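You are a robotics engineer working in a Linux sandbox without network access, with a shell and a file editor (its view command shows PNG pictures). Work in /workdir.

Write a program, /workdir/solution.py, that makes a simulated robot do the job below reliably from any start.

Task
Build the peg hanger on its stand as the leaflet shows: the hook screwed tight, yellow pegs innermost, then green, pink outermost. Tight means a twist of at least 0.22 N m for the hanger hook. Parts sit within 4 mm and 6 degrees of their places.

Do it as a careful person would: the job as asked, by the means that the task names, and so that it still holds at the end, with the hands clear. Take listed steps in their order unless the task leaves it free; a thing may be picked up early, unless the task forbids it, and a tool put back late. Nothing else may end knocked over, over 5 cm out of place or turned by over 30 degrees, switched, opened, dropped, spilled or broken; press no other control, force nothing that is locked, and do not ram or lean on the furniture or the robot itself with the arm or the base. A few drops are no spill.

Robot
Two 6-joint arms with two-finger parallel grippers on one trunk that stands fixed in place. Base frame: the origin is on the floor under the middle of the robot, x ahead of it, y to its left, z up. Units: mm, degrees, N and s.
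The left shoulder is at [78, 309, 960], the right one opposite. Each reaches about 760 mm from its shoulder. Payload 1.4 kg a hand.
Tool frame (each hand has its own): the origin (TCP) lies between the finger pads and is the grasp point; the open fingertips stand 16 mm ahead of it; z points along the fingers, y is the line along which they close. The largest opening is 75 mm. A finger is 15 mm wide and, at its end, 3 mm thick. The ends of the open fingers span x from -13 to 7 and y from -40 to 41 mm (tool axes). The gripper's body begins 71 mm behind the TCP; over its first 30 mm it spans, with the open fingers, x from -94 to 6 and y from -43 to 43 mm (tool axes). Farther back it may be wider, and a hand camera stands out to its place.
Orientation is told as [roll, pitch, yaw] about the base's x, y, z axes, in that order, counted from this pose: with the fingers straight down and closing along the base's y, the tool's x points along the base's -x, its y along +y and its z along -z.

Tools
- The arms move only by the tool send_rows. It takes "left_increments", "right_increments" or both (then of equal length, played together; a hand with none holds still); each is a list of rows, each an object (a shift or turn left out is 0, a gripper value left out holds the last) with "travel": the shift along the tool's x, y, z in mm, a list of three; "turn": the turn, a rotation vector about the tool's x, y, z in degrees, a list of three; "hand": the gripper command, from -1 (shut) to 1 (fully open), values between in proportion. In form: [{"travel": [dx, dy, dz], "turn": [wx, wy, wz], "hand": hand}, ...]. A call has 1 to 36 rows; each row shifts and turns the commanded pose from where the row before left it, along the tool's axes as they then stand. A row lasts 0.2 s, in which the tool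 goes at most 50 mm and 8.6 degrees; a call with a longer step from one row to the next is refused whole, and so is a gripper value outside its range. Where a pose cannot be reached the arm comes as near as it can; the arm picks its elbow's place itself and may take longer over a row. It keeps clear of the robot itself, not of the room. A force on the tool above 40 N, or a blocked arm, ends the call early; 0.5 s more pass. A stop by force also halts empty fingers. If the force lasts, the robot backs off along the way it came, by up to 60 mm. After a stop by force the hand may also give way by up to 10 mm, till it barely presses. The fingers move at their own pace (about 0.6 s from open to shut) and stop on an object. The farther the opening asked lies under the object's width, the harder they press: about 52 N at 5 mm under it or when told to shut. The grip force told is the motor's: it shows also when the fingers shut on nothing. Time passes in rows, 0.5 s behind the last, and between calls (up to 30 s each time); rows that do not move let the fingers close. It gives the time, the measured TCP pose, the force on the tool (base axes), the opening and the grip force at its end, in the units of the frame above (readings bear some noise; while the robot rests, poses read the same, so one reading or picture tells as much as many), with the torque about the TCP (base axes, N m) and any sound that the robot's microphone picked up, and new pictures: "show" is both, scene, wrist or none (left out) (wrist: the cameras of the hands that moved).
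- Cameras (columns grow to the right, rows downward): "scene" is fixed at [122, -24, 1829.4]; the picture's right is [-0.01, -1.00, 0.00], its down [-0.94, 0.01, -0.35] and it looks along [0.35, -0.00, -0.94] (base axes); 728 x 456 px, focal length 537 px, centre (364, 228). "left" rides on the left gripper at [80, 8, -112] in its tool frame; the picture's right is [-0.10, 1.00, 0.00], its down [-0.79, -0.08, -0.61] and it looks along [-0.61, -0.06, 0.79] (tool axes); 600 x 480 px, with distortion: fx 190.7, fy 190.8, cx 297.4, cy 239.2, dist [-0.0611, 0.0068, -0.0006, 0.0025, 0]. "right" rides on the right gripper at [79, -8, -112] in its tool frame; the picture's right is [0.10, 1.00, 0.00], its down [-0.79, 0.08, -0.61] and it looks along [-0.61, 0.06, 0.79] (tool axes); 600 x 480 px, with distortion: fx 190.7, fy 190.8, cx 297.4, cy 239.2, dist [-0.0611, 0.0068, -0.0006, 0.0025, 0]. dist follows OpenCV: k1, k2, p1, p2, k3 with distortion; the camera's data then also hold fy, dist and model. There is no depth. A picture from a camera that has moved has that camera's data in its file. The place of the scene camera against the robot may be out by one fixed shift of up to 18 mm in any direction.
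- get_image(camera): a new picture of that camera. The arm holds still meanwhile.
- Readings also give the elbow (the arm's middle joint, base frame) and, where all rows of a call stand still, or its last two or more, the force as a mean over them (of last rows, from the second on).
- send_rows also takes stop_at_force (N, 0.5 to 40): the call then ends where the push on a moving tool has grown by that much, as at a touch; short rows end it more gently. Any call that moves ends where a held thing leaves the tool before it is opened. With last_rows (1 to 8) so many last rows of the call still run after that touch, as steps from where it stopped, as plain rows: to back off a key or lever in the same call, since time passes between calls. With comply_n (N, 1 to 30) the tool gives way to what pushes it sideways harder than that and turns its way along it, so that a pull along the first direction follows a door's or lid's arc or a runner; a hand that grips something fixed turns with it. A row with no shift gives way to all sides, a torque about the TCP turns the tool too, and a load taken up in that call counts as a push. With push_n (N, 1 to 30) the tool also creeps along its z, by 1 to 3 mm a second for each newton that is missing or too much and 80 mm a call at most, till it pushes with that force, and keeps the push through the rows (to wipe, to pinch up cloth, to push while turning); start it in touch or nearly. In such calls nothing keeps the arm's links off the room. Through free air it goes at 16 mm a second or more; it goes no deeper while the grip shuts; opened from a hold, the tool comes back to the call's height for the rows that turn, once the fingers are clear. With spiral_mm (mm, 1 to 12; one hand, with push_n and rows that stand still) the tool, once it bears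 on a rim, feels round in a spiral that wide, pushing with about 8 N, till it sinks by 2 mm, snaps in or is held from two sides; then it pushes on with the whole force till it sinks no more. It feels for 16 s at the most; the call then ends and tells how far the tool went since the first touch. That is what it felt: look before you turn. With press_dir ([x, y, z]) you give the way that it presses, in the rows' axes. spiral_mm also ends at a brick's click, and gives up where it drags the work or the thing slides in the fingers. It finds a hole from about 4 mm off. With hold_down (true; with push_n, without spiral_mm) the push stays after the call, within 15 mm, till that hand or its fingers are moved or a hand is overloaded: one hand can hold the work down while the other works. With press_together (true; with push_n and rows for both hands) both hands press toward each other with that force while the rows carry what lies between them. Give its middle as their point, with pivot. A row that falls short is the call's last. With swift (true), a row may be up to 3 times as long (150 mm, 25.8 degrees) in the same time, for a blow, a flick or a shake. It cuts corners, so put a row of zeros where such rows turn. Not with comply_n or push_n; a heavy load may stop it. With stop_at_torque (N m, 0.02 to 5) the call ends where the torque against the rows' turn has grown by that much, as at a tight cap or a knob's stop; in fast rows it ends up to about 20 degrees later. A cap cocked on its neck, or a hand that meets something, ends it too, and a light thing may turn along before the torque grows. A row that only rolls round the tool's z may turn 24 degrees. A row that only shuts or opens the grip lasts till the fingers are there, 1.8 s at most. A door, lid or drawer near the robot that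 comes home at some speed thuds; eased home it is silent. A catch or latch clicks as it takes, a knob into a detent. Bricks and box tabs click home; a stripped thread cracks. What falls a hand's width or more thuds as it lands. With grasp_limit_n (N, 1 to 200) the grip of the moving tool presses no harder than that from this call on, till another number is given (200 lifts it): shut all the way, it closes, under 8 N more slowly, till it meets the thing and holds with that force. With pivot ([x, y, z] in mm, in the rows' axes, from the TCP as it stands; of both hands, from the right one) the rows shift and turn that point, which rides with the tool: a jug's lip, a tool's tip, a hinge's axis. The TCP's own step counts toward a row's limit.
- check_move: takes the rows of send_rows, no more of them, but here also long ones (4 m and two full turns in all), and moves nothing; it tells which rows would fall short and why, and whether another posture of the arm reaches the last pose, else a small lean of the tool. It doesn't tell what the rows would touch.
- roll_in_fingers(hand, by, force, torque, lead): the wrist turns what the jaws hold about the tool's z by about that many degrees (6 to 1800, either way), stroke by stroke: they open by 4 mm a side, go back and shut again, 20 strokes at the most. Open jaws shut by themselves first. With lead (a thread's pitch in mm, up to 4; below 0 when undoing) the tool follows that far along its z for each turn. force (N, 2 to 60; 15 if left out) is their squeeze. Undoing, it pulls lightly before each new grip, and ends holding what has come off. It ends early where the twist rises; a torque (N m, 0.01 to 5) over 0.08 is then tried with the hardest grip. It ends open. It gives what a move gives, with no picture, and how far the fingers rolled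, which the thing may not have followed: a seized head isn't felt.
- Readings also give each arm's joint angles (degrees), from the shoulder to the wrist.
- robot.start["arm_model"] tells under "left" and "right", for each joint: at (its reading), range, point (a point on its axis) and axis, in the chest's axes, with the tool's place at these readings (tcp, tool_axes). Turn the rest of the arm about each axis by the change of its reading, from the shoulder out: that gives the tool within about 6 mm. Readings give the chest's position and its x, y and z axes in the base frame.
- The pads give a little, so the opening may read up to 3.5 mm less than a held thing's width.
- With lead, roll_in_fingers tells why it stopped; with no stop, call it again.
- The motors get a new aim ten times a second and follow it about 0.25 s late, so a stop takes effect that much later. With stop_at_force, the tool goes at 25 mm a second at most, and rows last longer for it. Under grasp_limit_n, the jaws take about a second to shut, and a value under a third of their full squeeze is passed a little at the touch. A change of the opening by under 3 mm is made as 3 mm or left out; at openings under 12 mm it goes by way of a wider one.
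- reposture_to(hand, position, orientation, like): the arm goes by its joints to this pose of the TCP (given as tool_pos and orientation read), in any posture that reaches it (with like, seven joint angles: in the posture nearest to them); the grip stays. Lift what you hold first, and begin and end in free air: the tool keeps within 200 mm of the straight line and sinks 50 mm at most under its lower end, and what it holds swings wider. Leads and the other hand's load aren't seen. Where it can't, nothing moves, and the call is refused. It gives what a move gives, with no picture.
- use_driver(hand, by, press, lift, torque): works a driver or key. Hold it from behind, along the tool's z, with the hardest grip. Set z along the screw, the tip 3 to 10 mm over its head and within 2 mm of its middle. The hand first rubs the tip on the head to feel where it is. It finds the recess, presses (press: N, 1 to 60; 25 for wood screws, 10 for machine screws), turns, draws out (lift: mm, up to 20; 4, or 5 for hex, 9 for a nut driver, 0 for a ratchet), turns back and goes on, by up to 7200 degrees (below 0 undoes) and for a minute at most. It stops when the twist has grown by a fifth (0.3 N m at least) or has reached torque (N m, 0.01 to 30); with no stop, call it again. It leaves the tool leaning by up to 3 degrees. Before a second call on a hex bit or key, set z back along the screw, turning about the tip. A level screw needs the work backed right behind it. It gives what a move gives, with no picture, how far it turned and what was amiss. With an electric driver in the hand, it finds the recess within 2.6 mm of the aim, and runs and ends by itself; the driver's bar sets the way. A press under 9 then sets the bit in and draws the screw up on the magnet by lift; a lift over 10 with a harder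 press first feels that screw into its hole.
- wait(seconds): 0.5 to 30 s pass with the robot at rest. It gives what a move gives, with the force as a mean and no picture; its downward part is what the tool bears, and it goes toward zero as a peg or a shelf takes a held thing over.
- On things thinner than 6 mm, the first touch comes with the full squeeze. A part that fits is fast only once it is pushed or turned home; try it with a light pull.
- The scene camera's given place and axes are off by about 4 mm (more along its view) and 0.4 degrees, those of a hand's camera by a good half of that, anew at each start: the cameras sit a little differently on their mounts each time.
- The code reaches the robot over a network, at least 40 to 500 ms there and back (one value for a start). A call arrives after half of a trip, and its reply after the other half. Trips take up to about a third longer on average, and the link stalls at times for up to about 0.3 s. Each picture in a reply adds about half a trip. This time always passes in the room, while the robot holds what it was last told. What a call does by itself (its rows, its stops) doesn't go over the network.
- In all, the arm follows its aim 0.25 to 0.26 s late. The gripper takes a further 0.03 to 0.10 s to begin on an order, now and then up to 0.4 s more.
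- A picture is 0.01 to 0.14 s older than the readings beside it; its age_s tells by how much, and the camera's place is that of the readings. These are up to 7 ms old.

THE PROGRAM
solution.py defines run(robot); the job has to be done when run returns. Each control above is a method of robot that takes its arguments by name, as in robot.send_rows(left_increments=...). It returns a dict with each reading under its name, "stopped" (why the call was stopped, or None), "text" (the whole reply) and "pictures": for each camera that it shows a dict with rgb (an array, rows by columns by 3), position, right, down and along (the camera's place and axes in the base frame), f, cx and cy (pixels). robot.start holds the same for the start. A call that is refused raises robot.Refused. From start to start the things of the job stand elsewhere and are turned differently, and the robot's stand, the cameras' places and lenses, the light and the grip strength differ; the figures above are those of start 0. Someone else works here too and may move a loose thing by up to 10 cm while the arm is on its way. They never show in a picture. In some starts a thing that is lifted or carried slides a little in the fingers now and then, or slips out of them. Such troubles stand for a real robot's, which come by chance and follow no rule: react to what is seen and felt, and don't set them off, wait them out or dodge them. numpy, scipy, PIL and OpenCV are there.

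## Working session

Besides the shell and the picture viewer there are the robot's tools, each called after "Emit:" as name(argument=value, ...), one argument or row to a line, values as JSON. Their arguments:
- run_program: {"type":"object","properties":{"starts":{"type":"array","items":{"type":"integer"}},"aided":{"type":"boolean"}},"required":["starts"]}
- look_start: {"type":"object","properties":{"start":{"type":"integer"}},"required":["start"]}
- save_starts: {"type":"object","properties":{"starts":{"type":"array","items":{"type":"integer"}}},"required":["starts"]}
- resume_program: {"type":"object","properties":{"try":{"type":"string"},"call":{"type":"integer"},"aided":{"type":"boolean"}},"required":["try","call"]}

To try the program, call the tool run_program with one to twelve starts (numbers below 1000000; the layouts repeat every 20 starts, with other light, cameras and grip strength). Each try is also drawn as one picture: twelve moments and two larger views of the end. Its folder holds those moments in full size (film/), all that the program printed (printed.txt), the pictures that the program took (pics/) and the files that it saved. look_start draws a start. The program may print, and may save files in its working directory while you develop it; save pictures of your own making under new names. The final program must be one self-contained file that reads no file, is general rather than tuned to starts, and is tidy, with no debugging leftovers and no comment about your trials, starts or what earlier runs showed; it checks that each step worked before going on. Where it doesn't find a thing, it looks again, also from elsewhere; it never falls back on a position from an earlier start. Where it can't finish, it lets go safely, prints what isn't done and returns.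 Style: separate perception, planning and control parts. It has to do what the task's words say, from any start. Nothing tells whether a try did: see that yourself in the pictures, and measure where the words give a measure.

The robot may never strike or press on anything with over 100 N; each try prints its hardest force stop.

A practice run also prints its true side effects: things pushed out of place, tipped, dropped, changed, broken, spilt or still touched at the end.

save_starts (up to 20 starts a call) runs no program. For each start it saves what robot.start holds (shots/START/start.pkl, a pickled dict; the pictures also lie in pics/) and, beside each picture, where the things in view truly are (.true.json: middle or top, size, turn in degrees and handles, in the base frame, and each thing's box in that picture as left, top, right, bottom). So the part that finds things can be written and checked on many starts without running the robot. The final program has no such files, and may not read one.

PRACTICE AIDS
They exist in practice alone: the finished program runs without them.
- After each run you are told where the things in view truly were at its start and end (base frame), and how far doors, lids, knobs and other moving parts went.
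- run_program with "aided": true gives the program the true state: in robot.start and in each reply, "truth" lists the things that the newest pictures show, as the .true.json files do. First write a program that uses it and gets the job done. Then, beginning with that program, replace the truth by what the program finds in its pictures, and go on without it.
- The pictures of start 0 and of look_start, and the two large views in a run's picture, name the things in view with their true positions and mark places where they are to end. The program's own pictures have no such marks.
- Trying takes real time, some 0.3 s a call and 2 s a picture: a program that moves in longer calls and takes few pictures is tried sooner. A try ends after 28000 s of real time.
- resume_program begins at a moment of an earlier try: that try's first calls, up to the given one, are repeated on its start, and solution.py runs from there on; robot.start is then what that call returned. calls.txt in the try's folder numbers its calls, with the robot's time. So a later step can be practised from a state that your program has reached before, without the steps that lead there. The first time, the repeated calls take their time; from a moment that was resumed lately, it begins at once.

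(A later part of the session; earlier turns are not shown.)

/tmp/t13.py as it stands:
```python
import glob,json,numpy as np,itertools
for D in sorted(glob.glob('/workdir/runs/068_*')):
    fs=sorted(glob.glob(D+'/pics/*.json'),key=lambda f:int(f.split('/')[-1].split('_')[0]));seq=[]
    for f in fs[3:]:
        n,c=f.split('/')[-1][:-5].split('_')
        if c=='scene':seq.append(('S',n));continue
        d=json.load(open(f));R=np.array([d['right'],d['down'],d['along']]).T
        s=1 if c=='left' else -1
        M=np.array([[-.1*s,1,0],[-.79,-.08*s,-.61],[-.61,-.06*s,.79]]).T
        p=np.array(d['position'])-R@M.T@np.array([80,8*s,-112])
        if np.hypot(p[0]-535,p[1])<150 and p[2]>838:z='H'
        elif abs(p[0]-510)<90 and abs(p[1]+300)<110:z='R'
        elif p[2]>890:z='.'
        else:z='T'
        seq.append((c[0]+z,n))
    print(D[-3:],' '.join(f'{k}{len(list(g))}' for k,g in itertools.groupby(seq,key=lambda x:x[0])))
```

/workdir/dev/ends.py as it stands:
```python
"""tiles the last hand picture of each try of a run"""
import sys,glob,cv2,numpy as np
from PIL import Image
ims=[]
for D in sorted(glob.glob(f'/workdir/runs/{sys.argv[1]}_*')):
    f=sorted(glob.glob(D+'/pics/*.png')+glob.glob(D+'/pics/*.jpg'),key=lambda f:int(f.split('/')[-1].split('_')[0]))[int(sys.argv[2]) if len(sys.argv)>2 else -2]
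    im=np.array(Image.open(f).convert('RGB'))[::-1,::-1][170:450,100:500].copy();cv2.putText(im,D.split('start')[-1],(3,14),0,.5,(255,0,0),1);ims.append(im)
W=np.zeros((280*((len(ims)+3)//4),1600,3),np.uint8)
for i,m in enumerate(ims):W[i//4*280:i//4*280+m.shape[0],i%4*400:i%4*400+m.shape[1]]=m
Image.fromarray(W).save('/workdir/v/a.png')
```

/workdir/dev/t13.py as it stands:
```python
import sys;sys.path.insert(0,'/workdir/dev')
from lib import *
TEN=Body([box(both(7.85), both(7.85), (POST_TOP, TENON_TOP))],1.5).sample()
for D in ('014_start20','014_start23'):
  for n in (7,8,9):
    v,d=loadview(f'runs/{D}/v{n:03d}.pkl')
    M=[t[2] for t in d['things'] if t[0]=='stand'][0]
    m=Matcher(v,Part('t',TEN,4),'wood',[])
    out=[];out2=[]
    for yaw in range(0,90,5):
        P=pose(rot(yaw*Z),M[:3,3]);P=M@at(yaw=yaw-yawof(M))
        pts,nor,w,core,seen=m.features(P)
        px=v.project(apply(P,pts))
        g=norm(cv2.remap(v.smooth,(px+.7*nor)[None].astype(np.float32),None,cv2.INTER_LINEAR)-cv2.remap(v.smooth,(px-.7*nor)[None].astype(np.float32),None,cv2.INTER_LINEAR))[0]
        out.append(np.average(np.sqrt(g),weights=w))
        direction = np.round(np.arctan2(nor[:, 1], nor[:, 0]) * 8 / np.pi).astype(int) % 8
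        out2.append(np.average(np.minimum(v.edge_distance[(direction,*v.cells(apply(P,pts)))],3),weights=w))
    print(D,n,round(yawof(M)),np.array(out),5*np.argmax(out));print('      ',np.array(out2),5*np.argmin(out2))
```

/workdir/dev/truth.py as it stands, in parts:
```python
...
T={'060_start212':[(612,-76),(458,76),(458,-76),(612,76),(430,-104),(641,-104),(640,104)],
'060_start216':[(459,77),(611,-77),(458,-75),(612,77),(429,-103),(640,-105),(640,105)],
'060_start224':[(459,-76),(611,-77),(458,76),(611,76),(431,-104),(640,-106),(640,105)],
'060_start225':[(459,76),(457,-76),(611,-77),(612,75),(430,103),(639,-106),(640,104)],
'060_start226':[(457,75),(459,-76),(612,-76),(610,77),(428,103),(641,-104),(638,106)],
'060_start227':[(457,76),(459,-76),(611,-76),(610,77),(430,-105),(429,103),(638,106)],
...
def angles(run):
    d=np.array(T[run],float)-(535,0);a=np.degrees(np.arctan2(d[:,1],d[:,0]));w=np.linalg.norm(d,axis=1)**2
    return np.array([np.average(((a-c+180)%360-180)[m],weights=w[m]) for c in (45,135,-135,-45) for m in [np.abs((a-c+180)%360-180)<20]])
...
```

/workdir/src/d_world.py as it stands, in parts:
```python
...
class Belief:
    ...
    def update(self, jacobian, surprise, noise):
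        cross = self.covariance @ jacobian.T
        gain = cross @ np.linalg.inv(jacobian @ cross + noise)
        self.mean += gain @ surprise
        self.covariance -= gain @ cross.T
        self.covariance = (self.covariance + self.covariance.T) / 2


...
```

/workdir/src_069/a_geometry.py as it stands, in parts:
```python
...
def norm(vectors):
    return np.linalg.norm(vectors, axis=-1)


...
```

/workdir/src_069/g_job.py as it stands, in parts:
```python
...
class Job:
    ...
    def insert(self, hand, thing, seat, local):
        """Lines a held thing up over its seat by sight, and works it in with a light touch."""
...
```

Emit:
run_program(
  starts=[271,272,273,274,275,276,277,278,283,282,281,299],
)

```text
start 271: the program ran to its end; ended at 2250 s after 761 calls; force stops 0; side effects: none; picture: runs/070_start271/film.png
truly, at the start (base frame, mm): hanger hub middle [596.0, 220.0, 765.0], turned -91.0 degrees; hanger arm middle [361.0, 341.0, 761.0], turned -93.0 degrees; hanger arm middle [411.0, 339.0, 761.0], turned -93.0 degrees; hanger arm middle [461.0, 337.0, 761.0], turned -93.0 degrees; hanger arm middle [511.0, 334.0, 761.0], turned -93.0 degrees; hanging peg middle [510.0, -369.0, 797.0], turned -90.0 degrees; hanging peg middle [460.0, -231.0, 797.0], turned -90.0 degrees; hanging peg middle [460.0, -369.0, 797.0], turned -90.0 degrees; hanging peg middle [560.0, -369.0, 797.0], turned -90.0 degrees; hanging peg middle [460.0, -323.0, 797.0], turned -90.0 degrees; hanging peg middle [510.0, -277.0, 797.0], turned -90.0 degrees; hanging peg middle [560.0, -231.0, 797.0], turned -90.0 degrees; hanging peg middle [510.0, -231.0, 797.0], turned -90.0 degrees; hanging peg middle [560.0, -277.0, 797.0], turned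 -90.0 degrees; hanging peg middle [560.0, -323.0, 797.0], turned -90.0 degrees; hanging peg middle [460.0, -277.0, 797.0], turned -90.0 degrees
truly, at the end (base frame, mm): hanger hub middle [535.0, 0.0, 850.0], turned -134.0 degrees; hanger arm middle [597.0, 62.0, 848.0], turned 46.0 degrees; hanger arm middle [473.0, -63.0, 848.0], turned -134.0 degrees; hanger arm middle [472.0, 61.0, 848.0], turned 136.0 degrees; hanger arm middle [597.0, -62.0, 848.0], turned -45.0 degrees; hanging peg middle [583.0, -49.0, 830.0], turned -73.0 degrees; hanging peg middle [583.0, 48.0, 830.0], turned -87.0 degrees; hanging peg middle [486.0, 47.0, 830.0], turned -118.0 degrees; hanging peg middle [487.0, -49.0, 830.0], turned -121.0 degrees; hanging peg middle [611.0, -77.0, 830.0], turned -17.0 degrees; hanging peg middle [457.0, 75.0, 830.0], turned -55.0 degrees; hanging peg middle [459.0, -77.0, 830.0], turned -91.0 degrees; hanging peg middle [611.0, 76.0, 830.0], turned -133.0 degrees; hanging peg middle [432.0, -107.0, 830.0], turned 16.0 degrees; hanging peg middle [640.0, -105.0, 830.0], turned -61.0 degrees; hanging peg middle [638.0, 106.0, 830.0], turned -104.0 degrees

start 272: the program ran to its end; ended at 2326 s after 871 calls; force stops 0; side effects: none; picture: runs/070_start272/film.png
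truly, at the start (base frame, mm): hanger hub middle [653.0, 266.0, 765.0], turned -107.0 degrees; hanger arm middle [397.0, 194.0, 761.0], turned -88.0 degrees; hanger arm middle [447.0, 196.0, 761.0], turned -88.0 degrees; hanger arm middle [497.0, 198.0, 761.0], turned -88.0 degrees; hanger arm middle [547.0, 200.0, 761.0], turned -88.0 degrees; hanging peg middle [510.0, -369.0, 797.0], turned -90.0 degrees; hanging peg middle [460.0, -231.0, 797.0], turned -90.0 degrees; hanging peg middle [460.0, -369.0, 797.0], turned -90.0 degrees; hanging peg middle [560.0, -369.0, 797.0], turned -90.0 degrees; hanging peg middle [460.0, -323.0, 797.0], turned -90.0 degrees; hanging peg middle [510.0, -277.0, 797.0], turned -90.0 degrees; hanging peg middle [560.0, -231.0, 797.0], turned -90.0 degrees; hanging peg middle [510.0, -231.0, 797.0], turned -90.0 degrees; hanging peg middle [560.0, -277.0, 797.0], turned -90.0 degrees; hanging peg middle [560.0, -323.0, 797.0], turned -90.0 degrees; hanging peg middle [460.0, -277.0, 797.0], turned -90.0 degrees
truly, at the end (base frame, mm): hanger hub middle [535.0, 0.0, 850.0], turned -135.0 degrees; hanger arm middle [597.0, 62.0, 848.0], turned 45.0 degrees; hanger arm middle [597.0, -62.0, 848.0], turned -45.0 degrees; hanger arm middle [472.0, 62.0, 848.0], turned 135.0 degrees; hanger arm middle [472.0, -61.0, 848.0], turned -135.0 degrees; hanging peg middle [582.0, -49.0, 830.0], turned -73.0 degrees; hanging peg middle [583.0, 48.0, 830.0], turned -88.0 degrees; hanging peg middle [487.0, -48.0, 830.0], turned -90.0 degrees; hanging peg middle [486.0, 49.0, 830.0], turned -54.0 degrees; hanging peg middle [458.0, -76.0, 830.0], turned -29.0 degrees; hanging peg middle [611.0, -77.0, 830.0], turned -108.0 degrees; hanging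 peg middle [458.0, 76.0, 830.0], turned -104.0 degrees; hanging peg middle [612.0, 77.0, 830.0], turned -122.0 degrees; hanging peg middle [430.0, 104.0, 830.0], turned -75.0 degrees; hanging peg middle [639.0, -105.0, 830.0], turned -108.0 degrees; hanging peg middle [640.0, 105.0, 830.0], turned -91.0 degrees

start 273: the program ran to its end; ended at 2090 s after 700 calls; force stops 0; side effects: none; picture: runs/070_start273/film.png
truly, at the start (base frame, mm): hanger hub middle [691.0, 239.0, 765.0], turned -93.0 degrees; hanger arm middle [400.0, 203.0, 761.0], turned -74.0 degrees; hanger arm middle [448.0, 217.0, 761.0], turned -74.0 degrees; hanger arm middle [496.0, 231.0, 761.0], turned -74.0 degrees; hanger arm middle [544.0, 245.0, 761.0], turned -74.0 degrees; hanging peg middle [510.0, -369.0, 797.0], turned -90.0 degrees; hanging peg middle [460.0, -231.0, 797.0], turned -90.0 degrees; hanging peg middle [460.0, -369.0, 797.0], turned -90.0 degrees; hanging peg middle [560.0, -369.0, 797.0], turned -90.0 degrees; hanging peg middle [460.0, -323.0, 797.0], turned -90.0 degrees; hanging peg middle [510.0, -277.0, 797.0], turned -90.0 degrees; hanging peg middle [560.0, -231.0, 797.0], turned -90.0 degrees; hanging peg middle [510.0, -231.0, 797.0], turned -90.0 degrees; hanging peg middle [560.0, -277.0, 797.0], turned -90.0 degrees; hanging peg middle [560.0, -323.0, 797.0], turned -90.0 degrees; hanging peg middle [460.0, -277.0, 797.0], turned -90.0 degrees
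truly, at the end (base frame, mm): hanger hub middle [535.0, 0.0, 850.0], turned -135.0 degrees; hanger arm middle [472.0, -61.0, 848.0], turned -136.0 degrees; hanger arm middle [598.0, 62.0, 848.0], turned 45.0 degrees; hanger arm middle [597.0, -61.0, 848.0], turned -45.0 degrees; hanger arm middle [473.0, 62.0, 848.0], turned 135.0 degrees; hanging peg middle [584.0, -48.0, 830.0], turned -74.0 degrees; hanging peg middle [583.0, 49.0, 830.0], turned -89.0 degrees; hanging peg middle [487.0, 49.0, 830.0], turned -73.0 degrees; hanging peg middle [486.0, -47.0, 830.0], turned -74.0 degrees; hanging peg middle [612.0, -76.0, 830.0], turned -57.0 degrees; hanging peg middle [458.0, -75.0, 830.0], turned -61.0 degrees; hanging peg middle [459.0, 77.0, 830.0], turned -76.0 degrees; hanging peg middle [612.0, 77.0, 830.0], turned -107.0 degrees; hanging peg middle [429.0, -102.0, 830.0], turned -136.0 degrees; hanging peg middle [640.0, -103.0, 830.0], turned -137.0 degrees; hanging peg middle [640.0, 105.0, 830.0], turned -105.0 degrees

start 274: the program ran to its end; ended at 2319 s after 784 calls; force stops 0; side effects: none; picture: runs/070_start274/film.png
truly, at the start (base frame, mm): hanger hub middle [695.0, 260.0, 765.0], turned -82.0 degrees; hanger arm middle [384.0, 160.0, 761.0], turned -67.0 degrees; hanger arm middle [430.0, 180.0, 761.0], turned -67.0 degrees; hanger arm middle [477.0, 199.0, 761.0], turned -67.0 degrees; hanger arm middle [523.0, 218.0, 761.0], turned -67.0 degrees; hanging peg middle [510.0, -369.0, 797.0], turned -90.0 degrees; hanging peg middle [460.0, -231.0, 797.0], turned -90.0 degrees; hanging peg middle [460.0, -369.0, 797.0], turned -90.0 degrees; hanging peg middle [560.0, -369.0, 797.0], turned -90.0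 degrees; hanging peg middle [460.0, -323.0, 797.0], turned -90.0 degrees; hanging peg middle [510.0, -277.0, 797.0], turned -90.0 degrees; hanging peg middle [560.0, -231.0, 797.0], turned -90.0 degrees; hanging peg middle [510.0, -231.0, 797.0], turned -90.0 degrees; hanging peg middle [560.0, -277.0, 797.0], turned -90.0 degrees; hanging peg middle [560.0, -323.0, 797.0], turned -90.0 degrees; hanging peg middle [460.0, -277.0, 797.0], turned -90.0 degrees
truly, at the end (base frame, mm): hanger hub middle [535.0, 0.0, 850.0], turned -135.0 degrees; hanger arm middle [472.0, -62.0, 848.0], turned -135.0 degrees; hanger arm middle [597.0, -63.0, 848.0], turned -45.0 degrees; hanger arm middle [598.0, 61.0, 848.0], turned 45.0 degrees; hanger arm middle [473.0, 62.0, 848.0], turned 135.0 degrees; hanging peg middle [582.0, -48.0, 830.0], turned -78.0 degrees; hanging peg middle [584.0, 47.0, 830.0], turned -89.0 degrees; hanging peg middle [486.0, -48.0, 830.0], turned -76.0 degrees; hanging peg middle [487.0, 48.0, 830.0], turned -75.0 degrees; hanging peg middle [458.0, -76.0, 830.0], turned -60.0 degrees; hanging peg middle [611.0, -77.0, 830.0], turned -77.0 degrees; hanging peg middle [459.0, 77.0, 830.0], turned -59.0 degrees; hanging peg middle [612.0, 75.0, 830.0], turned -105.0 degrees; hanging peg middle [638.0, -106.0, 830.0], turned -94.0 degrees; hanging peg middle [430.0, 104.0, 830.0], turned -73.0 degrees; hanging peg middle [641.0, 104.0, 830.0], turned -106.0 degrees

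start 275: the program ran to its end; ended at 2440 s after 800 calls; force stops 0; side effects: none; picture: runs/070_start275/film.png
truly, at the start (base frame, mm): hanger hub middle [660.0, 101.0, 765.0], turned -94.0 degrees; hanger arm middle [416.0, 307.0, 761.0], turned -103.0 degrees; hanger arm middle [465.0, 295.0, 761.0], turned -103.0 degrees; hanger arm middle [514.0, 284.0, 761.0], turned -103.0 degrees; hanger arm middle [562.0, 273.0, 761.0], turned -103.0 degrees; hanging peg middle [510.0, -369.0, 797.0], turned -90.0 degrees; hanging peg middle [460.0, -231.0, 797.0], turned -90.0 degrees; hanging peg middle [460.0, -369.0, 797.0], turned -90.0 degrees; hanging peg middle [560.0, -369.0, 797.0], turned -90.0 degrees; hanging peg middle [460.0, -323.0, 797.0], turned -90.0 degrees; hanging peg middle [510.0, -277.0, 797.0], turned -90.0 degrees; hanging peg middle [560.0, -231.0, 797.0], turned -90.0 degrees; hanging peg middle [510.0, -231.0, 797.0], turned -90.0 degrees; hanging peg middle [560.0, -277.0, 797.0], turned -90.0 degrees; hanging peg middle [560.0, -323.0, 797.0], turned -90.0 degrees; hanging peg middle [460.0, -277.0, 797.0], turned -90.0 degrees
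truly, at the end (base frame, mm): hanger hub middle [535.0, 0.0, 850.0], turned -134.0 degrees; hanger arm middle [596.0, 63.0, 848.0], turned 46.0 degrees; hanger arm middle [471.0, 61.0, 848.0], turned 136.0 degrees; hanger arm middle [598.0, -61.0, 848.0], turned -44.0 degrees; hanger arm middle [474.0, -63.0, 848.0], turned -134.0 degrees; hanging peg middle [584.0, -48.0, 830.0], turned -92.0 degrees; hanging peg middle [583.0, 49.0, 830.0], turned -93.0 degrees; hanging peg middle [485.0, 47.0, 830.0], turned -63.0 degrees; hanging peg middle [487.0, -49.0, 830.0], turned -14.0 degrees; hanging peg middle [460.0, -77.0, 830.0], turned -89.0 degrees; hanging peg middle [456.0, 75.0, 830.0], turned -11.0 degrees; hanging peg middle [612.0, -75.0, 830.0], turned -90.0 degrees; hanging peg middle [610.0, 78.0, 830.0], turned -103.0 degrees; hanging peg middle [432.0, -107.0, 830.0], turned -74.0 degrees; hanging peg middle [428.0, 102.0, 830.0], turned -74.0 degrees; hanging peg middle [638.0, 106.0, 830.0], turned -90.0 degrees

start 276: the program ran to its end; ended at 2135 s after 795 calls; force stops 0; side effects: none; picture: runs/070_start276/film.png
truly, at the start (base frame, mm): hanger hub middle [549.0, 135.0, 765.0], turned -90.0 degrees; hanger arm middle [404.0, 348.0, 761.0], turned -110.0 degrees; hanger arm middle [451.0, 331.0, 761.0], turned -110.0 degrees; hanger arm middle [499.0, 315.0, 761.0], turned -110.0 degrees; hanger arm middle [546.0, 298.0, 761.0], turned -110.0 degrees; hanging peg middle [510.0, -369.0, 797.0], turned -90.0 degrees; hanging peg middle [460.0, -231.0, 797.0], turned -90.0 degrees; hanging peg middle [460.0, -369.0, 797.0], turned -90.0 degrees; hanging peg middle [560.0, -369.0, 797.0], turned -90.0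 degrees; hanging peg middle [460.0, -323.0, 797.0], turned -90.0 degrees; hanging peg middle [510.0, -277.0, 797.0], turned -90.0 degrees; hanging peg middle [560.0, -231.0, 797.0], turned -90.0 degrees; hanging peg middle [510.0, -231.0, 797.0], turned -90.0 degrees; hanging peg middle [560.0, -277.0, 797.0], turned -90.0 degrees; hanging peg middle [560.0, -323.0, 797.0], turned -90.0 degrees; hanging peg middle [460.0, -277.0, 797.0], turned -90.0 degrees
truly, at the end (base frame, mm): hanger hub middle [535.0, 0.0, 850.0], turned -135.0 degrees; hanger arm middle [596.0, -63.0, 848.0], turned -46.0 degrees; hanger arm middle [597.0, 62.0, 848.0], turned 45.0 degrees; hanger arm middle [472.0, 62.0, 848.0], turned 135.0 degrees; hanger arm middle [472.0, -62.0, 848.0], turned -135.0 degrees; hanging peg middle [582.0, -49.0, 830.0], turned -61.0 degrees; hanging peg middle [583.0, 48.0, 830.0], turned -87.0 degrees; hanging peg middle [486.0, 48.0, 830.0], turned -102.0 degrees; hanging peg middle [486.0, -47.0, 830.0], turned -109.0 degrees; hanging peg middle [457.0, -76.0, 830.0], turned -75.0 degrees; hanging peg middle [611.0, -77.0, 830.0], turned -35.0 degrees; hanging peg middle [458.0, 76.0, 830.0], turned -88.0 degrees; hanging peg middle [612.0, 76.0, 830.0], turned -118.0 degrees; hanging peg middle [429.0, -105.0, 830.0], turned -73.0 degrees; hanging peg middle [638.0, -106.0, 830.0], turned -137.0 degrees; hanging peg middle [640.0, 104.0, 830.0], turned -107.0 degrees

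start 277: the program ran to its end; ended at 2241 s after 823 calls; force stops 0; side effects: none; picture: runs/070_start277/film.png
truly, at the start (base frame, mm): hanger hub middle [782.0, 181.0, 765.0], turned -89.0 degrees; hanger arm middle [372.0, 231.0, 761.0], turned -111.0 degrees; hanger arm middle [418.0, 213.0, 761.0], turned -111.0 degrees; hanger arm middle [465.0, 195.0, 761.0], turned -111.0 degrees; hanger arm middle [512.0, 177.0, 761.0], turned -111.0 degrees; hanging peg middle [510.0, -369.0, 797.0], turned -90.0 degrees; hanging peg middle [460.0, -231.0, 797.0], turned -90.0 degrees; hanging peg middle [460.0, -369.0, 797.0], turned -90.0 degrees; hanging peg middle [560.0, -369.0, 797.0], turned -90.0 degrees; hanging peg middle [460.0, -323.0, 797.0], turned -90.0 degrees; hanging peg middle [510.0, -277.0, 797.0], turned -90.0 degrees; hanging peg middle [560.0, -231.0, 797.0], turned -90.0 degrees; hanging peg middle [510.0, -231.0, 797.0], turned -90.0 degrees; hanging peg middle [560.0, -277.0, 797.0], turned -90.0 degrees; hanging peg middle [560.0, -323.0, 797.0], turned -90.0 degrees; hanging peg middle [460.0, -277.0, 797.0], turned -90.0 degrees
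truly, at the end (base frame, mm): hanger hub middle [535.0, 0.0, 850.0], turned -135.0 degrees; hanger arm middle [473.0, 62.0, 848.0], turned 135.0 degrees; hanger arm middle [598.0, 61.0, 848.0], turned 44.0 degrees; hanger arm middle [473.0, -62.0, 848.0], turned -135.0 degrees; hanger arm middle [597.0, -63.0, 848.0], turned -45.0 degrees; hanging peg middle [583.0, -49.0, 830.0], turned -80.0 degrees; hanging peg middle [584.0, 47.0, 830.0], turned -109.0 degrees; hanging peg middle [487.0, 48.0, 830.0], turned -77.0 degrees; hanging peg middle [487.0, -48.0, 830.0], turned -90.0 degrees; hanging peg middle [458.0, 76.0, 830.0], turned -106.0 degrees; hanging peg middle [458.0, -76.0, 830.0], turned -30.0 degrees; hanging peg middle [612.0, -77.0, 830.0], turned -47.0 degrees; hanging peg middle [612.0, 76.0, 830.0], turned -103.0 degrees; hanging peg middle [430.0, 103.0, 830.0], turned -135.0 degrees; hanging peg middle [640.0, -106.0, 830.0], turned -109.0 degrees; hanging peg middle [641.0, 104.0, 830.0], turned -88.0 degrees

start 278: the program ran to its end; ended at 2436 s after 928 calls; force stops 0; side effects: none; picture: runs/070_start278/film.png
truly, at the start (base frame, mm): hanger hub middle [626.0, 252.0, 765.0], turned -76.0 degrees; hanger arm middle [393.0, 287.0, 761.0], turned -108.0 degrees; hanger arm middle [440.0, 271.0, 761.0], turned -108.0 degrees; hanger arm middle [488.0, 255.0, 761.0], turned -108.0 degrees; hanger arm middle [535.0, 240.0, 761.0], turned -108.0 degrees; hanging peg middle [510.0, -369.0, 797.0], turned -90.0 degrees; hanging peg middle [460.0, -231.0, 797.0], turned -90.0 degrees; hanging peg middle [460.0, -369.0, 797.0], turned -90.0 degrees; hanging peg middle [560.0, -369.0, 797.0], turned -90.0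 degrees; hanging peg middle [460.0, -323.0, 797.0], turned -90.0 degrees; hanging peg middle [510.0, -277.0, 797.0], turned -90.0 degrees; hanging peg middle [560.0, -231.0, 797.0], turned -90.0 degrees; hanging peg middle [510.0, -231.0, 797.0], turned -90.0 degrees; hanging peg middle [560.0, -277.0, 797.0], turned -90.0 degrees; hanging peg middle [560.0, -323.0, 797.0], turned -90.0 degrees; hanging peg middle [460.0, -277.0, 797.0], turned -90.0 degrees
truly, at the end (base frame, mm): hanger hub middle [535.0, 0.0, 850.0], turned -135.0 degrees; hanger arm middle [597.0, 62.0, 848.0], turned 45.0 degrees; hanger arm middle [596.0, -63.0, 848.0], turned -45.0 degrees; hanger arm middle [473.0, 62.0, 848.0], turned 135.0 degrees; hanger arm middle [472.0, -62.0, 848.0], turned -135.0 degrees; hanging peg middle [583.0, -49.0, 830.0], turned -101.0 degrees; hanging peg middle [583.0, 47.0, 830.0], turned -92.0 degrees; hanging peg middle [486.0, 48.0, 830.0], turned -77.0 degrees; hanging peg middle [486.0, -48.0, 830.0], turned -47.0 degrees; hanging peg middle [459.0, 77.0, 830.0], turned 2.0 degrees; hanging peg middle [610.0, -77.0, 830.0], turned -110.0 degrees; hanging peg middle [457.0, -76.0, 830.0], turned -42.0 degrees; hanging peg middle [612.0, 75.0, 830.0], turned -105.0 degrees; hanging peg middle [429.0, -104.0, 830.0], turned -138.0 degrees; hanging peg middle [639.0, -106.0, 830.0], turned -141.0 degrees; hanging peg middle [641.0, 104.0, 830.0], turned -109.0 degrees

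start 283: the program ran to its end; ended at 2408 s after 768 calls; force stops 0; side effects: none; picture: runs/070_start283/film.png
truly, at the start (base frame, mm): hanger hub middle [666.0, 200.0, 765.0], turned -71.0 degrees; hanger arm middle [395.0, 251.0, 761.0], turned -81.0 degrees; hanger arm middle [444.0, 259.0, 761.0], turned -81.0 degrees; hanger arm middle [494.0, 266.0, 761.0], turned -81.0 degrees; hanger arm middle [543.0, 274.0, 761.0], turned -81.0 degrees; hanging peg middle [510.0, -369.0, 797.0], turned -90.0 degrees; hanging peg middle [460.0, -231.0, 797.0], turned -90.0 degrees; hanging peg middle [460.0, -369.0, 797.0], turned -90.0 degrees; hanging peg middle [560.0, -369.0, 797.0], turned -90.0 degrees; hanging peg middle [460.0, -323.0, 797.0], turned -90.0 degrees; hanging peg middle [510.0, -277.0, 797.0], turned -90.0 degrees; hanging peg middle [560.0, -231.0, 797.0], turned -90.0 degrees; hanging peg middle [510.0, -231.0, 797.0], turned -90.0 degrees; hanging peg middle [560.0, -277.0, 797.0], turned -90.0 degrees; hanging peg middle [560.0, -323.0, 797.0], turned -90.0 degrees; hanging peg middle [460.0, -277.0, 797.0], turned -90.0 degrees
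truly, at the end (base frame, mm): hanger hub middle [535.0, 0.0, 850.0], turned -136.0 degrees; hanger arm middle [474.0, 63.0, 848.0], turned 134.0 degrees; hanger arm middle [599.0, 61.0, 848.0], turned 44.0 degrees; hanger arm middle [597.0, -63.0, 848.0], turned -46.0 degrees; hanger arm middle [472.0, -61.0, 848.0], turned -136.0 degrees; hanging peg middle [583.0, -49.0, 830.0], turned -104.0 degrees; hanging peg middle [585.0, 47.0, 830.0], turned -90.0 degrees; hanging peg middle [487.0, -47.0, 830.0], turned -76.0 degrees; hanging peg middle [489.0, 49.0, 830.0], turned -122.0 degrees; hanging peg middle [458.0, -76.0, 830.0], turned -73.0 degrees; hanging peg middle [460.0, 77.0, 830.0], turned -46.0 degrees; hanging peg middle [611.0, -77.0, 830.0], turned -61.0 degrees; hanging peg middle [613.0, 75.0, 830.0], turned -105.0 degrees; hanging peg middle [433.0, 106.0, 830.0], turned -76.0 degrees; hanging peg middle [639.0, -106.0, 830.0], turned -105.0 degrees; hanging peg middle [643.0, 102.0, 830.0], turned -106.0 degrees

start 282: the program ran to its end; ended at 2288 s after 829 calls; force stops 0; side effects: none; picture: runs/070_start282/film.png
truly, at the start (base frame, mm): hanger hub middle [744.0, 202.0, 765.0], turned -117.0 degrees; hanger arm middle [415.0, 226.0, 761.0], turned -90.0 degrees; hanger arm middle [465.0, 226.0, 761.0], turned -90.0 degrees; hanger arm middle [515.0, 226.0, 761.0], turned -90.0 degrees; hanger arm middle [565.0, 226.0, 761.0], turned -90.0 degrees; hanging peg middle [510.0, -369.0, 797.0], turned -90.0 degrees; hanging peg middle [460.0, -231.0, 797.0], turned -90.0 degrees; hanging peg middle [460.0, -369.0, 797.0], turned -90.0 degrees; hanging peg middle [560.0, -369.0, 797.0], turned -90.0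 degrees; hanging peg middle [460.0, -323.0, 797.0], turned -90.0 degrees; hanging peg middle [510.0, -277.0, 797.0], turned -90.0 degrees; hanging peg middle [560.0, -231.0, 797.0], turned -90.0 degrees; hanging peg middle [510.0, -231.0, 797.0], turned -90.0 degrees; hanging peg middle [560.0, -277.0, 797.0], turned -90.0 degrees; hanging peg middle [560.0, -323.0, 797.0], turned -90.0 degrees; hanging peg middle [460.0, -277.0, 797.0], turned -90.0 degrees
truly, at the end (base frame, mm): hanger hub middle [535.0, 0.0, 850.0], turned -135.0 degrees; hanger arm middle [473.0, -63.0, 848.0], turned -135.0 degrees; hanger arm middle [597.0, 62.0, 848.0], turned 45.0 degrees; hanger arm middle [598.0, -62.0, 848.0], turned -44.0 degrees; hanger arm middle [473.0, 62.0, 848.0], turned 135.0 degrees; hanging peg middle [583.0, -48.0, 830.0], turned -63.0 degrees; hanging peg middle [583.0, 48.0, 830.0], turned -87.0 degrees; hanging peg middle [488.0, 48.0, 830.0], turned -77.0 degrees; hanging peg middle [487.0, -48.0, 830.0], turned -91.0 degrees; hanging peg middle [458.0, 76.0, 830.0], turned -62.0 degrees; hanging peg middle [458.0, -77.0, 830.0], turned -45.0 degrees; hanging peg middle [612.0, -75.0, 830.0], turned -89.0 degrees; hanging peg middle [612.0, 76.0, 830.0], turned -134.0 degrees; hanging peg middle [642.0, -103.0, 830.0], turned -60.0 degrees; hanging peg middle [431.0, 104.0, 830.0], turned -92.0 degrees; hanging peg middle [640.0, 104.0, 830.0], turned -89.0 degrees

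start 281: the program ran to its end; ended at 2180 s after 786 calls; force stops 0; side effects: none; picture: runs/070_start281/film.png
truly, at the start (base frame, mm): hanger hub middle [725.0, 240.0, 765.0], turned -89.0 degrees; hanger arm middle [396.0, 242.0, 761.0], turned -86.0 degrees; hanger arm middle [446.0, 246.0, 761.0], turned -86.0 degrees; hanger arm middle [496.0, 250.0, 761.0], turned -86.0 degrees; hanger arm middle [545.0, 254.0, 761.0], turned -86.0 degrees; hanging peg middle [510.0, -369.0, 797.0], turned -90.0 degrees; hanging peg middle [460.0, -231.0, 797.0], turned -90.0 degrees; hanging peg middle [460.0, -369.0, 797.0], turned -90.0 degrees; hanging peg middle [560.0, -369.0, 797.0], turned -90.0 degrees; hanging peg middle [460.0, -323.0, 797.0], turned -90.0 degrees; hanging peg middle [510.0, -277.0, 797.0], turned -90.0 degrees; hanging peg middle [560.0, -231.0, 797.0], turned -90.0 degrees; hanging peg middle [510.0, -231.0, 797.0], turned -90.0 degrees; hanging peg middle [560.0, -277.0, 797.0], turned -90.0 degrees; hanging peg middle [560.0, -323.0, 797.0], turned -90.0 degrees; hanging peg middle [460.0, -277.0, 797.0], turned -90.0 degrees
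truly, at the end (base frame, mm): hanger hub middle [535.0, 0.0, 850.0], turned -135.0 degrees; hanger arm middle [473.0, -62.0, 848.0], turned -135.0 degrees; hanger arm middle [472.0, 62.0, 848.0], turned 135.0 degrees; hanger arm middle [597.0, 63.0, 848.0], turned 45.0 degrees; hanger arm middle [597.0, -62.0, 848.0], turned -45.0 degrees; hanging peg middle [583.0, -48.0, 830.0], turned -63.0 degrees; hanging peg middle [583.0, 49.0, 830.0], turned -88.0 degrees; hanging peg middle [487.0, -48.0, 830.0], turned -74.0 degrees; hanging peg middle [487.0, 48.0, 830.0], turned -86.0 degrees; hanging peg middle [458.0, -75.0, 830.0], turned -85.0 degrees; hanging peg middle [611.0, -77.0, 830.0], turned -105.0 degrees; hanging peg middle [458.0, 76.0, 830.0], turned -105.0 degrees; hanging peg middle [611.0, 76.0, 830.0], turned -119.0 degrees; hanging peg middle [429.0, 104.0, 830.0], turned -44.0 degrees; hanging peg middle [639.0, -106.0, 830.0], turned -106.0 degrees; hanging peg middle [640.0, 105.0, 830.0], turned -105.0 degrees

start 299: the program ran to its end; ended at 2486 s after 928 calls; force stops 0; side effects: none; picture: runs/070_start299/film.png
truly, at the start (base frame, mm): hanger hub middle [692.0, 205.0, 765.0], turned -109.0 degrees; hanger arm middle [409.0, 189.0, 761.0], turned -51.0 degrees; hanger arm middle [448.0, 220.0, 761.0], turned -51.0 degrees; hanger arm middle [486.0, 252.0, 761.0], turned -51.0 degrees; hanger arm middle [525.0, 284.0, 761.0], turned -51.0 degrees; hanging peg middle [510.0, -369.0, 797.0], turned -90.0 degrees; hanging peg middle [460.0, -231.0, 797.0], turned -90.0 degrees; hanging peg middle [460.0, -369.0, 797.0], turned -90.0 degrees; hanging peg middle [560.0, -369.0, 797.0], turned -90.0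 degrees; hanging peg middle [460.0, -323.0, 797.0], turned -90.0 degrees; hanging peg middle [510.0, -277.0, 797.0], turned -90.0 degrees; hanging peg middle [560.0, -231.0, 797.0], turned -90.0 degrees; hanging peg middle [510.0, -231.0, 797.0], turned -90.0 degrees; hanging peg middle [560.0, -277.0, 797.0], turned -90.0 degrees; hanging peg middle [560.0, -323.0, 797.0], turned -90.0 degrees; hanging peg middle [460.0, -277.0, 797.0], turned -90.0 degrees
truly, at the end (base frame, mm): hanger hub middle [535.0, 0.0, 850.0], turned -135.0 degrees; hanger arm middle [473.0, -62.0, 848.0], turned -135.0 degrees; hanger arm middle [598.0, 62.0, 848.0], turned 45.0 degrees; hanger arm middle [473.0, 62.0, 848.0], turned 136.0 degrees; hanger arm middle [598.0, -62.0, 848.0], turned -45.0 degrees; hanging peg middle [487.0, 49.0, 830.0], turned -107.0 degrees; hanging peg middle [583.0, 48.0, 830.0], turned -89.0 degrees; hanging peg middle [487.0, -48.0, 830.0], turned -85.0 degrees; hanging peg middle [584.0, -49.0, 830.0], turned -85.0 degrees; hanging peg middle [458.0, -76.0, 830.0], turned -41.0 degrees; hanging peg middle [611.0, -76.0, 830.0], turned -78.0 degrees; hanging peg middle [459.0, 76.0, 830.0], turned -88.0 degrees; hanging peg middle [612.0, 76.0, 830.0], turned -103.0 degrees; hanging peg middle [430.0, 103.0, 830.0], turned -57.0 degrees; hanging peg middle [640.0, -105.0, 830.0], turned -122.0 degrees; hanging peg middle [640.0, 105.0, 830.0], turned -89.0 degrees
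```

```bash
cd /workdir; for d in runs/070_*; do echo "$d: [$(cat $d/printed.txt | tr '\n' '|' | cut -c1-300)]"; done; cat >> dev/truth.py <<'E'
T.update({'070_start271':[(611,-77),(457,75),(459,-77),(611,76),(432,-107),(640,-105),(638,106)],
'070_start272':[(458,-76),(611,-77),(458,76),(612,77),(430,104),(639,-105),(640,105)],
'070_start273':[(612,-76),(458,-75),(459,77),(612,77),(429,-102),(640,-103),(640,105)],
'070_start274':[(458,-76),(611,-77),(459,77),(612,75),(638,-106),(430,104),(641,104)],
'070_start275':[(460,-77),(456,75),(612,-75),(610,78),(432,-107),(428,102),(638,106)],
'070_start276':[(457,-76),(611,-77),(458,76),(612,76),(429,-105),(638,-106),(640,104)],
'070_start277':[(458,76),(458,-76),(612,-77),(612,76),(430,103),(640,-106),(641,104)],
'070_start278':[(459,77),(610,-77),(457,-76),(612,75),(429,-104),(639,-106),(641,104)],
'070_start283':[(458,-76),(460,77),(611,-77),(613,75),(433,106),(639,-106),(643,102)],
'070_start282':[(458,76),(458,-77),(612,-75),(612,76),(642,-103),(431,104),(640,104)],
'070_start281':[(458,-75),(611,-77),(458,76),(611,76),(429,104),(639,-106),(640,105)],
'070_start299':[(458,-76),(611,-76),(459,76),(612,76),(430,103),(640,-105),(640,105)]})
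E
python3 - <<'E'
import sys;sys.path.insert(0,'dev')
import truth,numpy as np
A=[]
for r,p in truth.T.items():
    if r[:3]!='070':continue
    d=np.array(p,float)-(535,0);R=np.where(np.linalg.norm(d,axis=1)>130,148,108)[:,None]
    e=np.linalg.norm(d-np.sign(d)*R/2**.5,axis=1)
    a=truth.angles(r);A.append(a)
    print(r,'worst listed %.1f'%e.max(),'worst by angle at r=148 %.1f'%(np.abs(a).max()*148*np.pi/180),a.round(2))
A=np.array(A);print(A.mean(0).round(2),A.std(0).round(2),A.mean(1).std().round(2))
E
python3 dev/ends.py 070; sed -i 's/068_/070_/' /tmp/t13.py; python3 /tmp/t13.py
```

```text
runs/070_start271: []
runs/070_start272: []
runs/070_start273: []
runs/070_start274: []
runs/070_start275: []
runs/070_start276: []
runs/070_start277: []
runs/070_start278: []
runs/070_start281: []
runs/070_start282: []
runs/070_start283: []
runs/070_start299: []
070_start271 worst listed 2.9 worst by angle at r=148 2.9 [ 0.54  1.12  0.84 -0.13]
070_start272 worst listed 0.9 worst by angle at r=148 1.0 [ 0.    0.31 -0.37 -0.31]
070_start273 worst listed 3.0 worst by angle at r=148 2.5 [ 0.   -0.37 -0.98  0.49]
070_start274 worst listed 2.1 worst by angle at r=148 1.7 [-0.62  0.05 -0.37 -0.67]
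070_start275 worst listed 3.5 worst by angle at r=148 3.6 [0.93 1.41 0.98 0.75]
070_start276 worst listed 2.1 worst by angle at r=148 1.7 [-0.31  0.37 -0.44 -0.67]
070_start277 worst listed 1.7 worst by angle at r=148 1.3 [-0.49  0.49 -0.37 -0.18]
070_start278 worst listed 1.7 worst by angle at r=148 1.6 [-0.62 -0.37 -0.62 -0.62]
070_start283 worst listed 4.3 worst by angle at r=148 3.8 [-1.46 -0.98 -0.37 -0.49]
070_start282 worst listed 2.9 worst by angle at r=148 2.5 [-0.31  0.13  0.    0.98]
070_start281 worst listed 1.5 worst by angle at r=148 1.9 [ 0.    0.49 -0.75 -0.49]
070_start299 worst listed 1.7 worst by angle at r=148 1.0 [-0.13  0.36 -0.37  0.  ]
[-0.21  0.25 -0.24 -0.11] [0.58 0.62 0.56 0.54] 0.47
271 S2 r.1 rR1 r.1 l.3 lH2 lT4 lH5 lT4 lH5 lT4 lH5 lT6 rT4 rH6 lT6 rT4 rH7 lH2 lT4 lH46 lR6 lH7 rR4 rH6 rR4 rH6 rR4 rH6 lR4 lH7 rR4 rH7 rR4 rH6 rR5 rH6 lR4 l.4 lT1 l.1 rR4 r.6 rT1 r.1 rR4 rH6 r.1 rR4 r.5 rT1 r.1 rH2 lH2 S1
272 S2 r.1 rR1 r.1 l.3 lH2 lT3 lH6 lT6 lH5 lT4 lH6 lT6 rT4 rH7 lT6 rT4 rH8 lH2 lT5 lH57 lR5 lH7 rR4 rH6 rR5 rH6 rR4 rH6 lR4 lH6 rR6 rH7 rR4 rH7 rR5 rH7 lR5 l.5 lT1 l.1 rR4 r.6 rR4 rH5 r.1 rR5 r.6 rH2 lH2 S1 l.1 lH3 S1 lT1 S1 lH1 S1 l.1 rH2 lH2 S1
273 S2 r.1 rR1 r.1 l.3 lH2 lT4 lH5 lT4 lH6 lT4 lH6 lT6 rT4 rH5 rT4 rH7 lH2 lT4 lH34 lR4 lH7 rR4 rH6 rR5 rH7 rR4 rH6 lR4 lH8 rR4 rH7 rR4 rH6 rR4 rH6 lR5 lH5 l.1 rR4 rH6 rR4 r.6 rR4 rH8 lH2 S1
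274 S2 r.1 rR1 r.1 l.3 lH2 lT4 lH6 lT4 lH6 lT5 lH6 lT6 rT4 rH6 rT4 rH7 lH2 lT5 lH55 lR5 lH6 rR4 rH6 rR4 rH6 rR5 rH6 lR4 lH6 rR4 rH6 rR5 rH7 rR4 rH6 lR4 l.4 lT1 l.1 rR4 r.5 rT1 r.1 rR4 rH6 rR4 r.4 rT1 r.1 rH2 lH2 S1
275 S2 r.1 rR1 r.1 l.3 lH2 lT6 lH6 lT4 lH7 lT4 lH6 lT6 rT4 rH5 lT7 rT5 rH8 lH2 lT4 lH42 lR6 lH6 rR4 rH6 rR5 rH8 rR4 rH7 lR4 lH6 rR5 rH6 rR5 rH6 rR4 rH6 lR4 l.1 lH1 l.5 rR5 rH6 rR4 rH8 rR4 r.4 rT1 r.1 rH2 lH2 S1
276 S2 r.1 rR1 r.1 l.3 lH2 lT4 lH6 lT10 lH5 lT4 lH6 lT6 rT4 rH6 lT4 lH5 rH2 lH2 lT4 lH44 lR4 lH6 rR4 rH7 rR4 rH6 rR5 rH6 lR4 lH6 rR4 rH7 rR5 rH6 rR4 rH6 lR6 l.3 lH1 lT1 l.1 rR5 rH8 rR4 r.4 rT1 r.1 rR4 r.4 rH1 r.1 rH2 lH2 S1 l.1 lH3 S1 lH1 S1 lH1 S1 lH1 S1 lH1 S1 lH1 S1 lH1 rH2 lH2 S1
277 S2 r.1 rR1 r.1 l.3 lH2 lT6 lH8 lT4 lH8 lT4 lH5 lT6 rT4 rH11 lT4 lH10 rH2 lH2 lT4 lH41 lR3 lH4 S1 rR5 rH6 rR4 rH6 rR4 rH6 lR4 lH7 rR4 rH7 rR4 rH6 rR4 rH6 lR4 l.3 lH4 l.1 rR4 rH7 rR4 r.6 rR4 rH5 r.1 rH2 lH2 S1 r.1 rH4 S1 rH1 S1 rH1 S1 rH1 S1 rH1 S1 rH1 S1 r.1 rH2 lH2 S1
278 S2 r.1 rR1 r.1 l.3 lH2 lT4 lH7 lT10 lH7 lT4 lH5 lT6 rT5 rH6 lT6 rT4 rH7 lH2 lT4 lH44 lR4 lH7 rR5 rH6 rR4 rH7 rR5 rH6 lR5 lH6 rR4 rH7 rR4 rH6 rR4 rH6 lR3 l.16 lH3 l.3 lT1 l.1 rR4 rH9 rR4 r.8 rR5 rH8 lH2 S1 rH4 S1 rH1 S1 rH1 S1 rH1 S1 rH1 S1 rH1 S1 rH1 S1 rH1 S1 rH1 S1 rH1 S1 rH3 lH2 S1 l.1 lT3 S1 lT1 S1 lT1 S1 l.1 rH2 lH2 S1
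281 S2 r.1 rR1 r.1 l.3 lH2 lT4 lH7 lT4 lH5 lT4 lH7 lT6 rT4 rH6 lT6 rT4 rH7 lH2 lT5 lH48 lR4 lH6 rR4 rH6 rR4 rH6 rR5 rH6 lR4 lH6 rR4 rH6 rR6 rH7 rR4 rH6 lR6 lH1 l.4 lH1 l.1 rR4 rH1 r.4 rT1 r.1 rR4 r.1 rH1 r.1 rH1 rT1 r.1 rR4 rH8 lH2 S1
282 S2 r.1 rR1 r.1 l.3 lH2 lT5 lH8 lT4 lH5 lT4 lH6 lT6 rT4 rH6 rT6 rH7 lH2 lT4 lH46 lR4 lH6 rR5 rH6 rR5 rH7 rR4 rH7 lR4 lH6 rR5 rH6 rR4 rH6 rR5 rH6 lR4 lH5 l.1 rR5 rH5 r.1 rR4 rH7 rR4 r.4 rT1 r.1 rH2 lH2 S1 l.1 lH3 S1 lH1 S1 lH1 S1 lH1 S1 lH1 S1 lH1 S1 lH1 S1 lH1 S1 l.1 rH2 lH2 S1
283 S2 r.1 rR1 r.1 l.3 lH2 lT4 lH4 lT1 lH1 lT4 lH7 lT4 lH6 lT6 rT4 rH6 lT6 rT4 rH7 lH2 lT6 rH2 lH2 rT4 rH6 lH26 lR5 lH6 rR4 rH6 rR4 rH8 rR4 rH6 lR4 lH6 rR4 rH6 rR4 rH8 rR4 rH6 lR4 l.4 lT1 l.1 rR4 rH1 r.3 rT1 r.1 rR5 r.6 rT1 r.1 rR4 rH8 lH2 S1
299 S2 r.1 rR1 r.1 l.3 lH2 lT6 lH6 lT4 lH5 lT11 lH6 lT7 rT4 rH5 lT6 rT4 rH7 lH2 lT4 lH1 lT2 rH2 lH2 rT5 rH6 lH46 lR4 lH6 rR4 rH6 rR5 rH6 rR4 rH7 lR4 lH7 rR4 rH8 rR5 rH6 rR4 rH9 lR5 l.4 lT1 l.1 rR4 r.1 rH1 r.3 rT1 r.1 rR4 rH6 rR4 r.1 rH1 r.3 rH1 r.1 rT1 r.1 rH2 lH2 S1 l.1 lT3 S1 lT1 S1 lT1 S1 lT1 S1 lT1 S1 lT1 S1 l.1 rH2 lH2 S1
```

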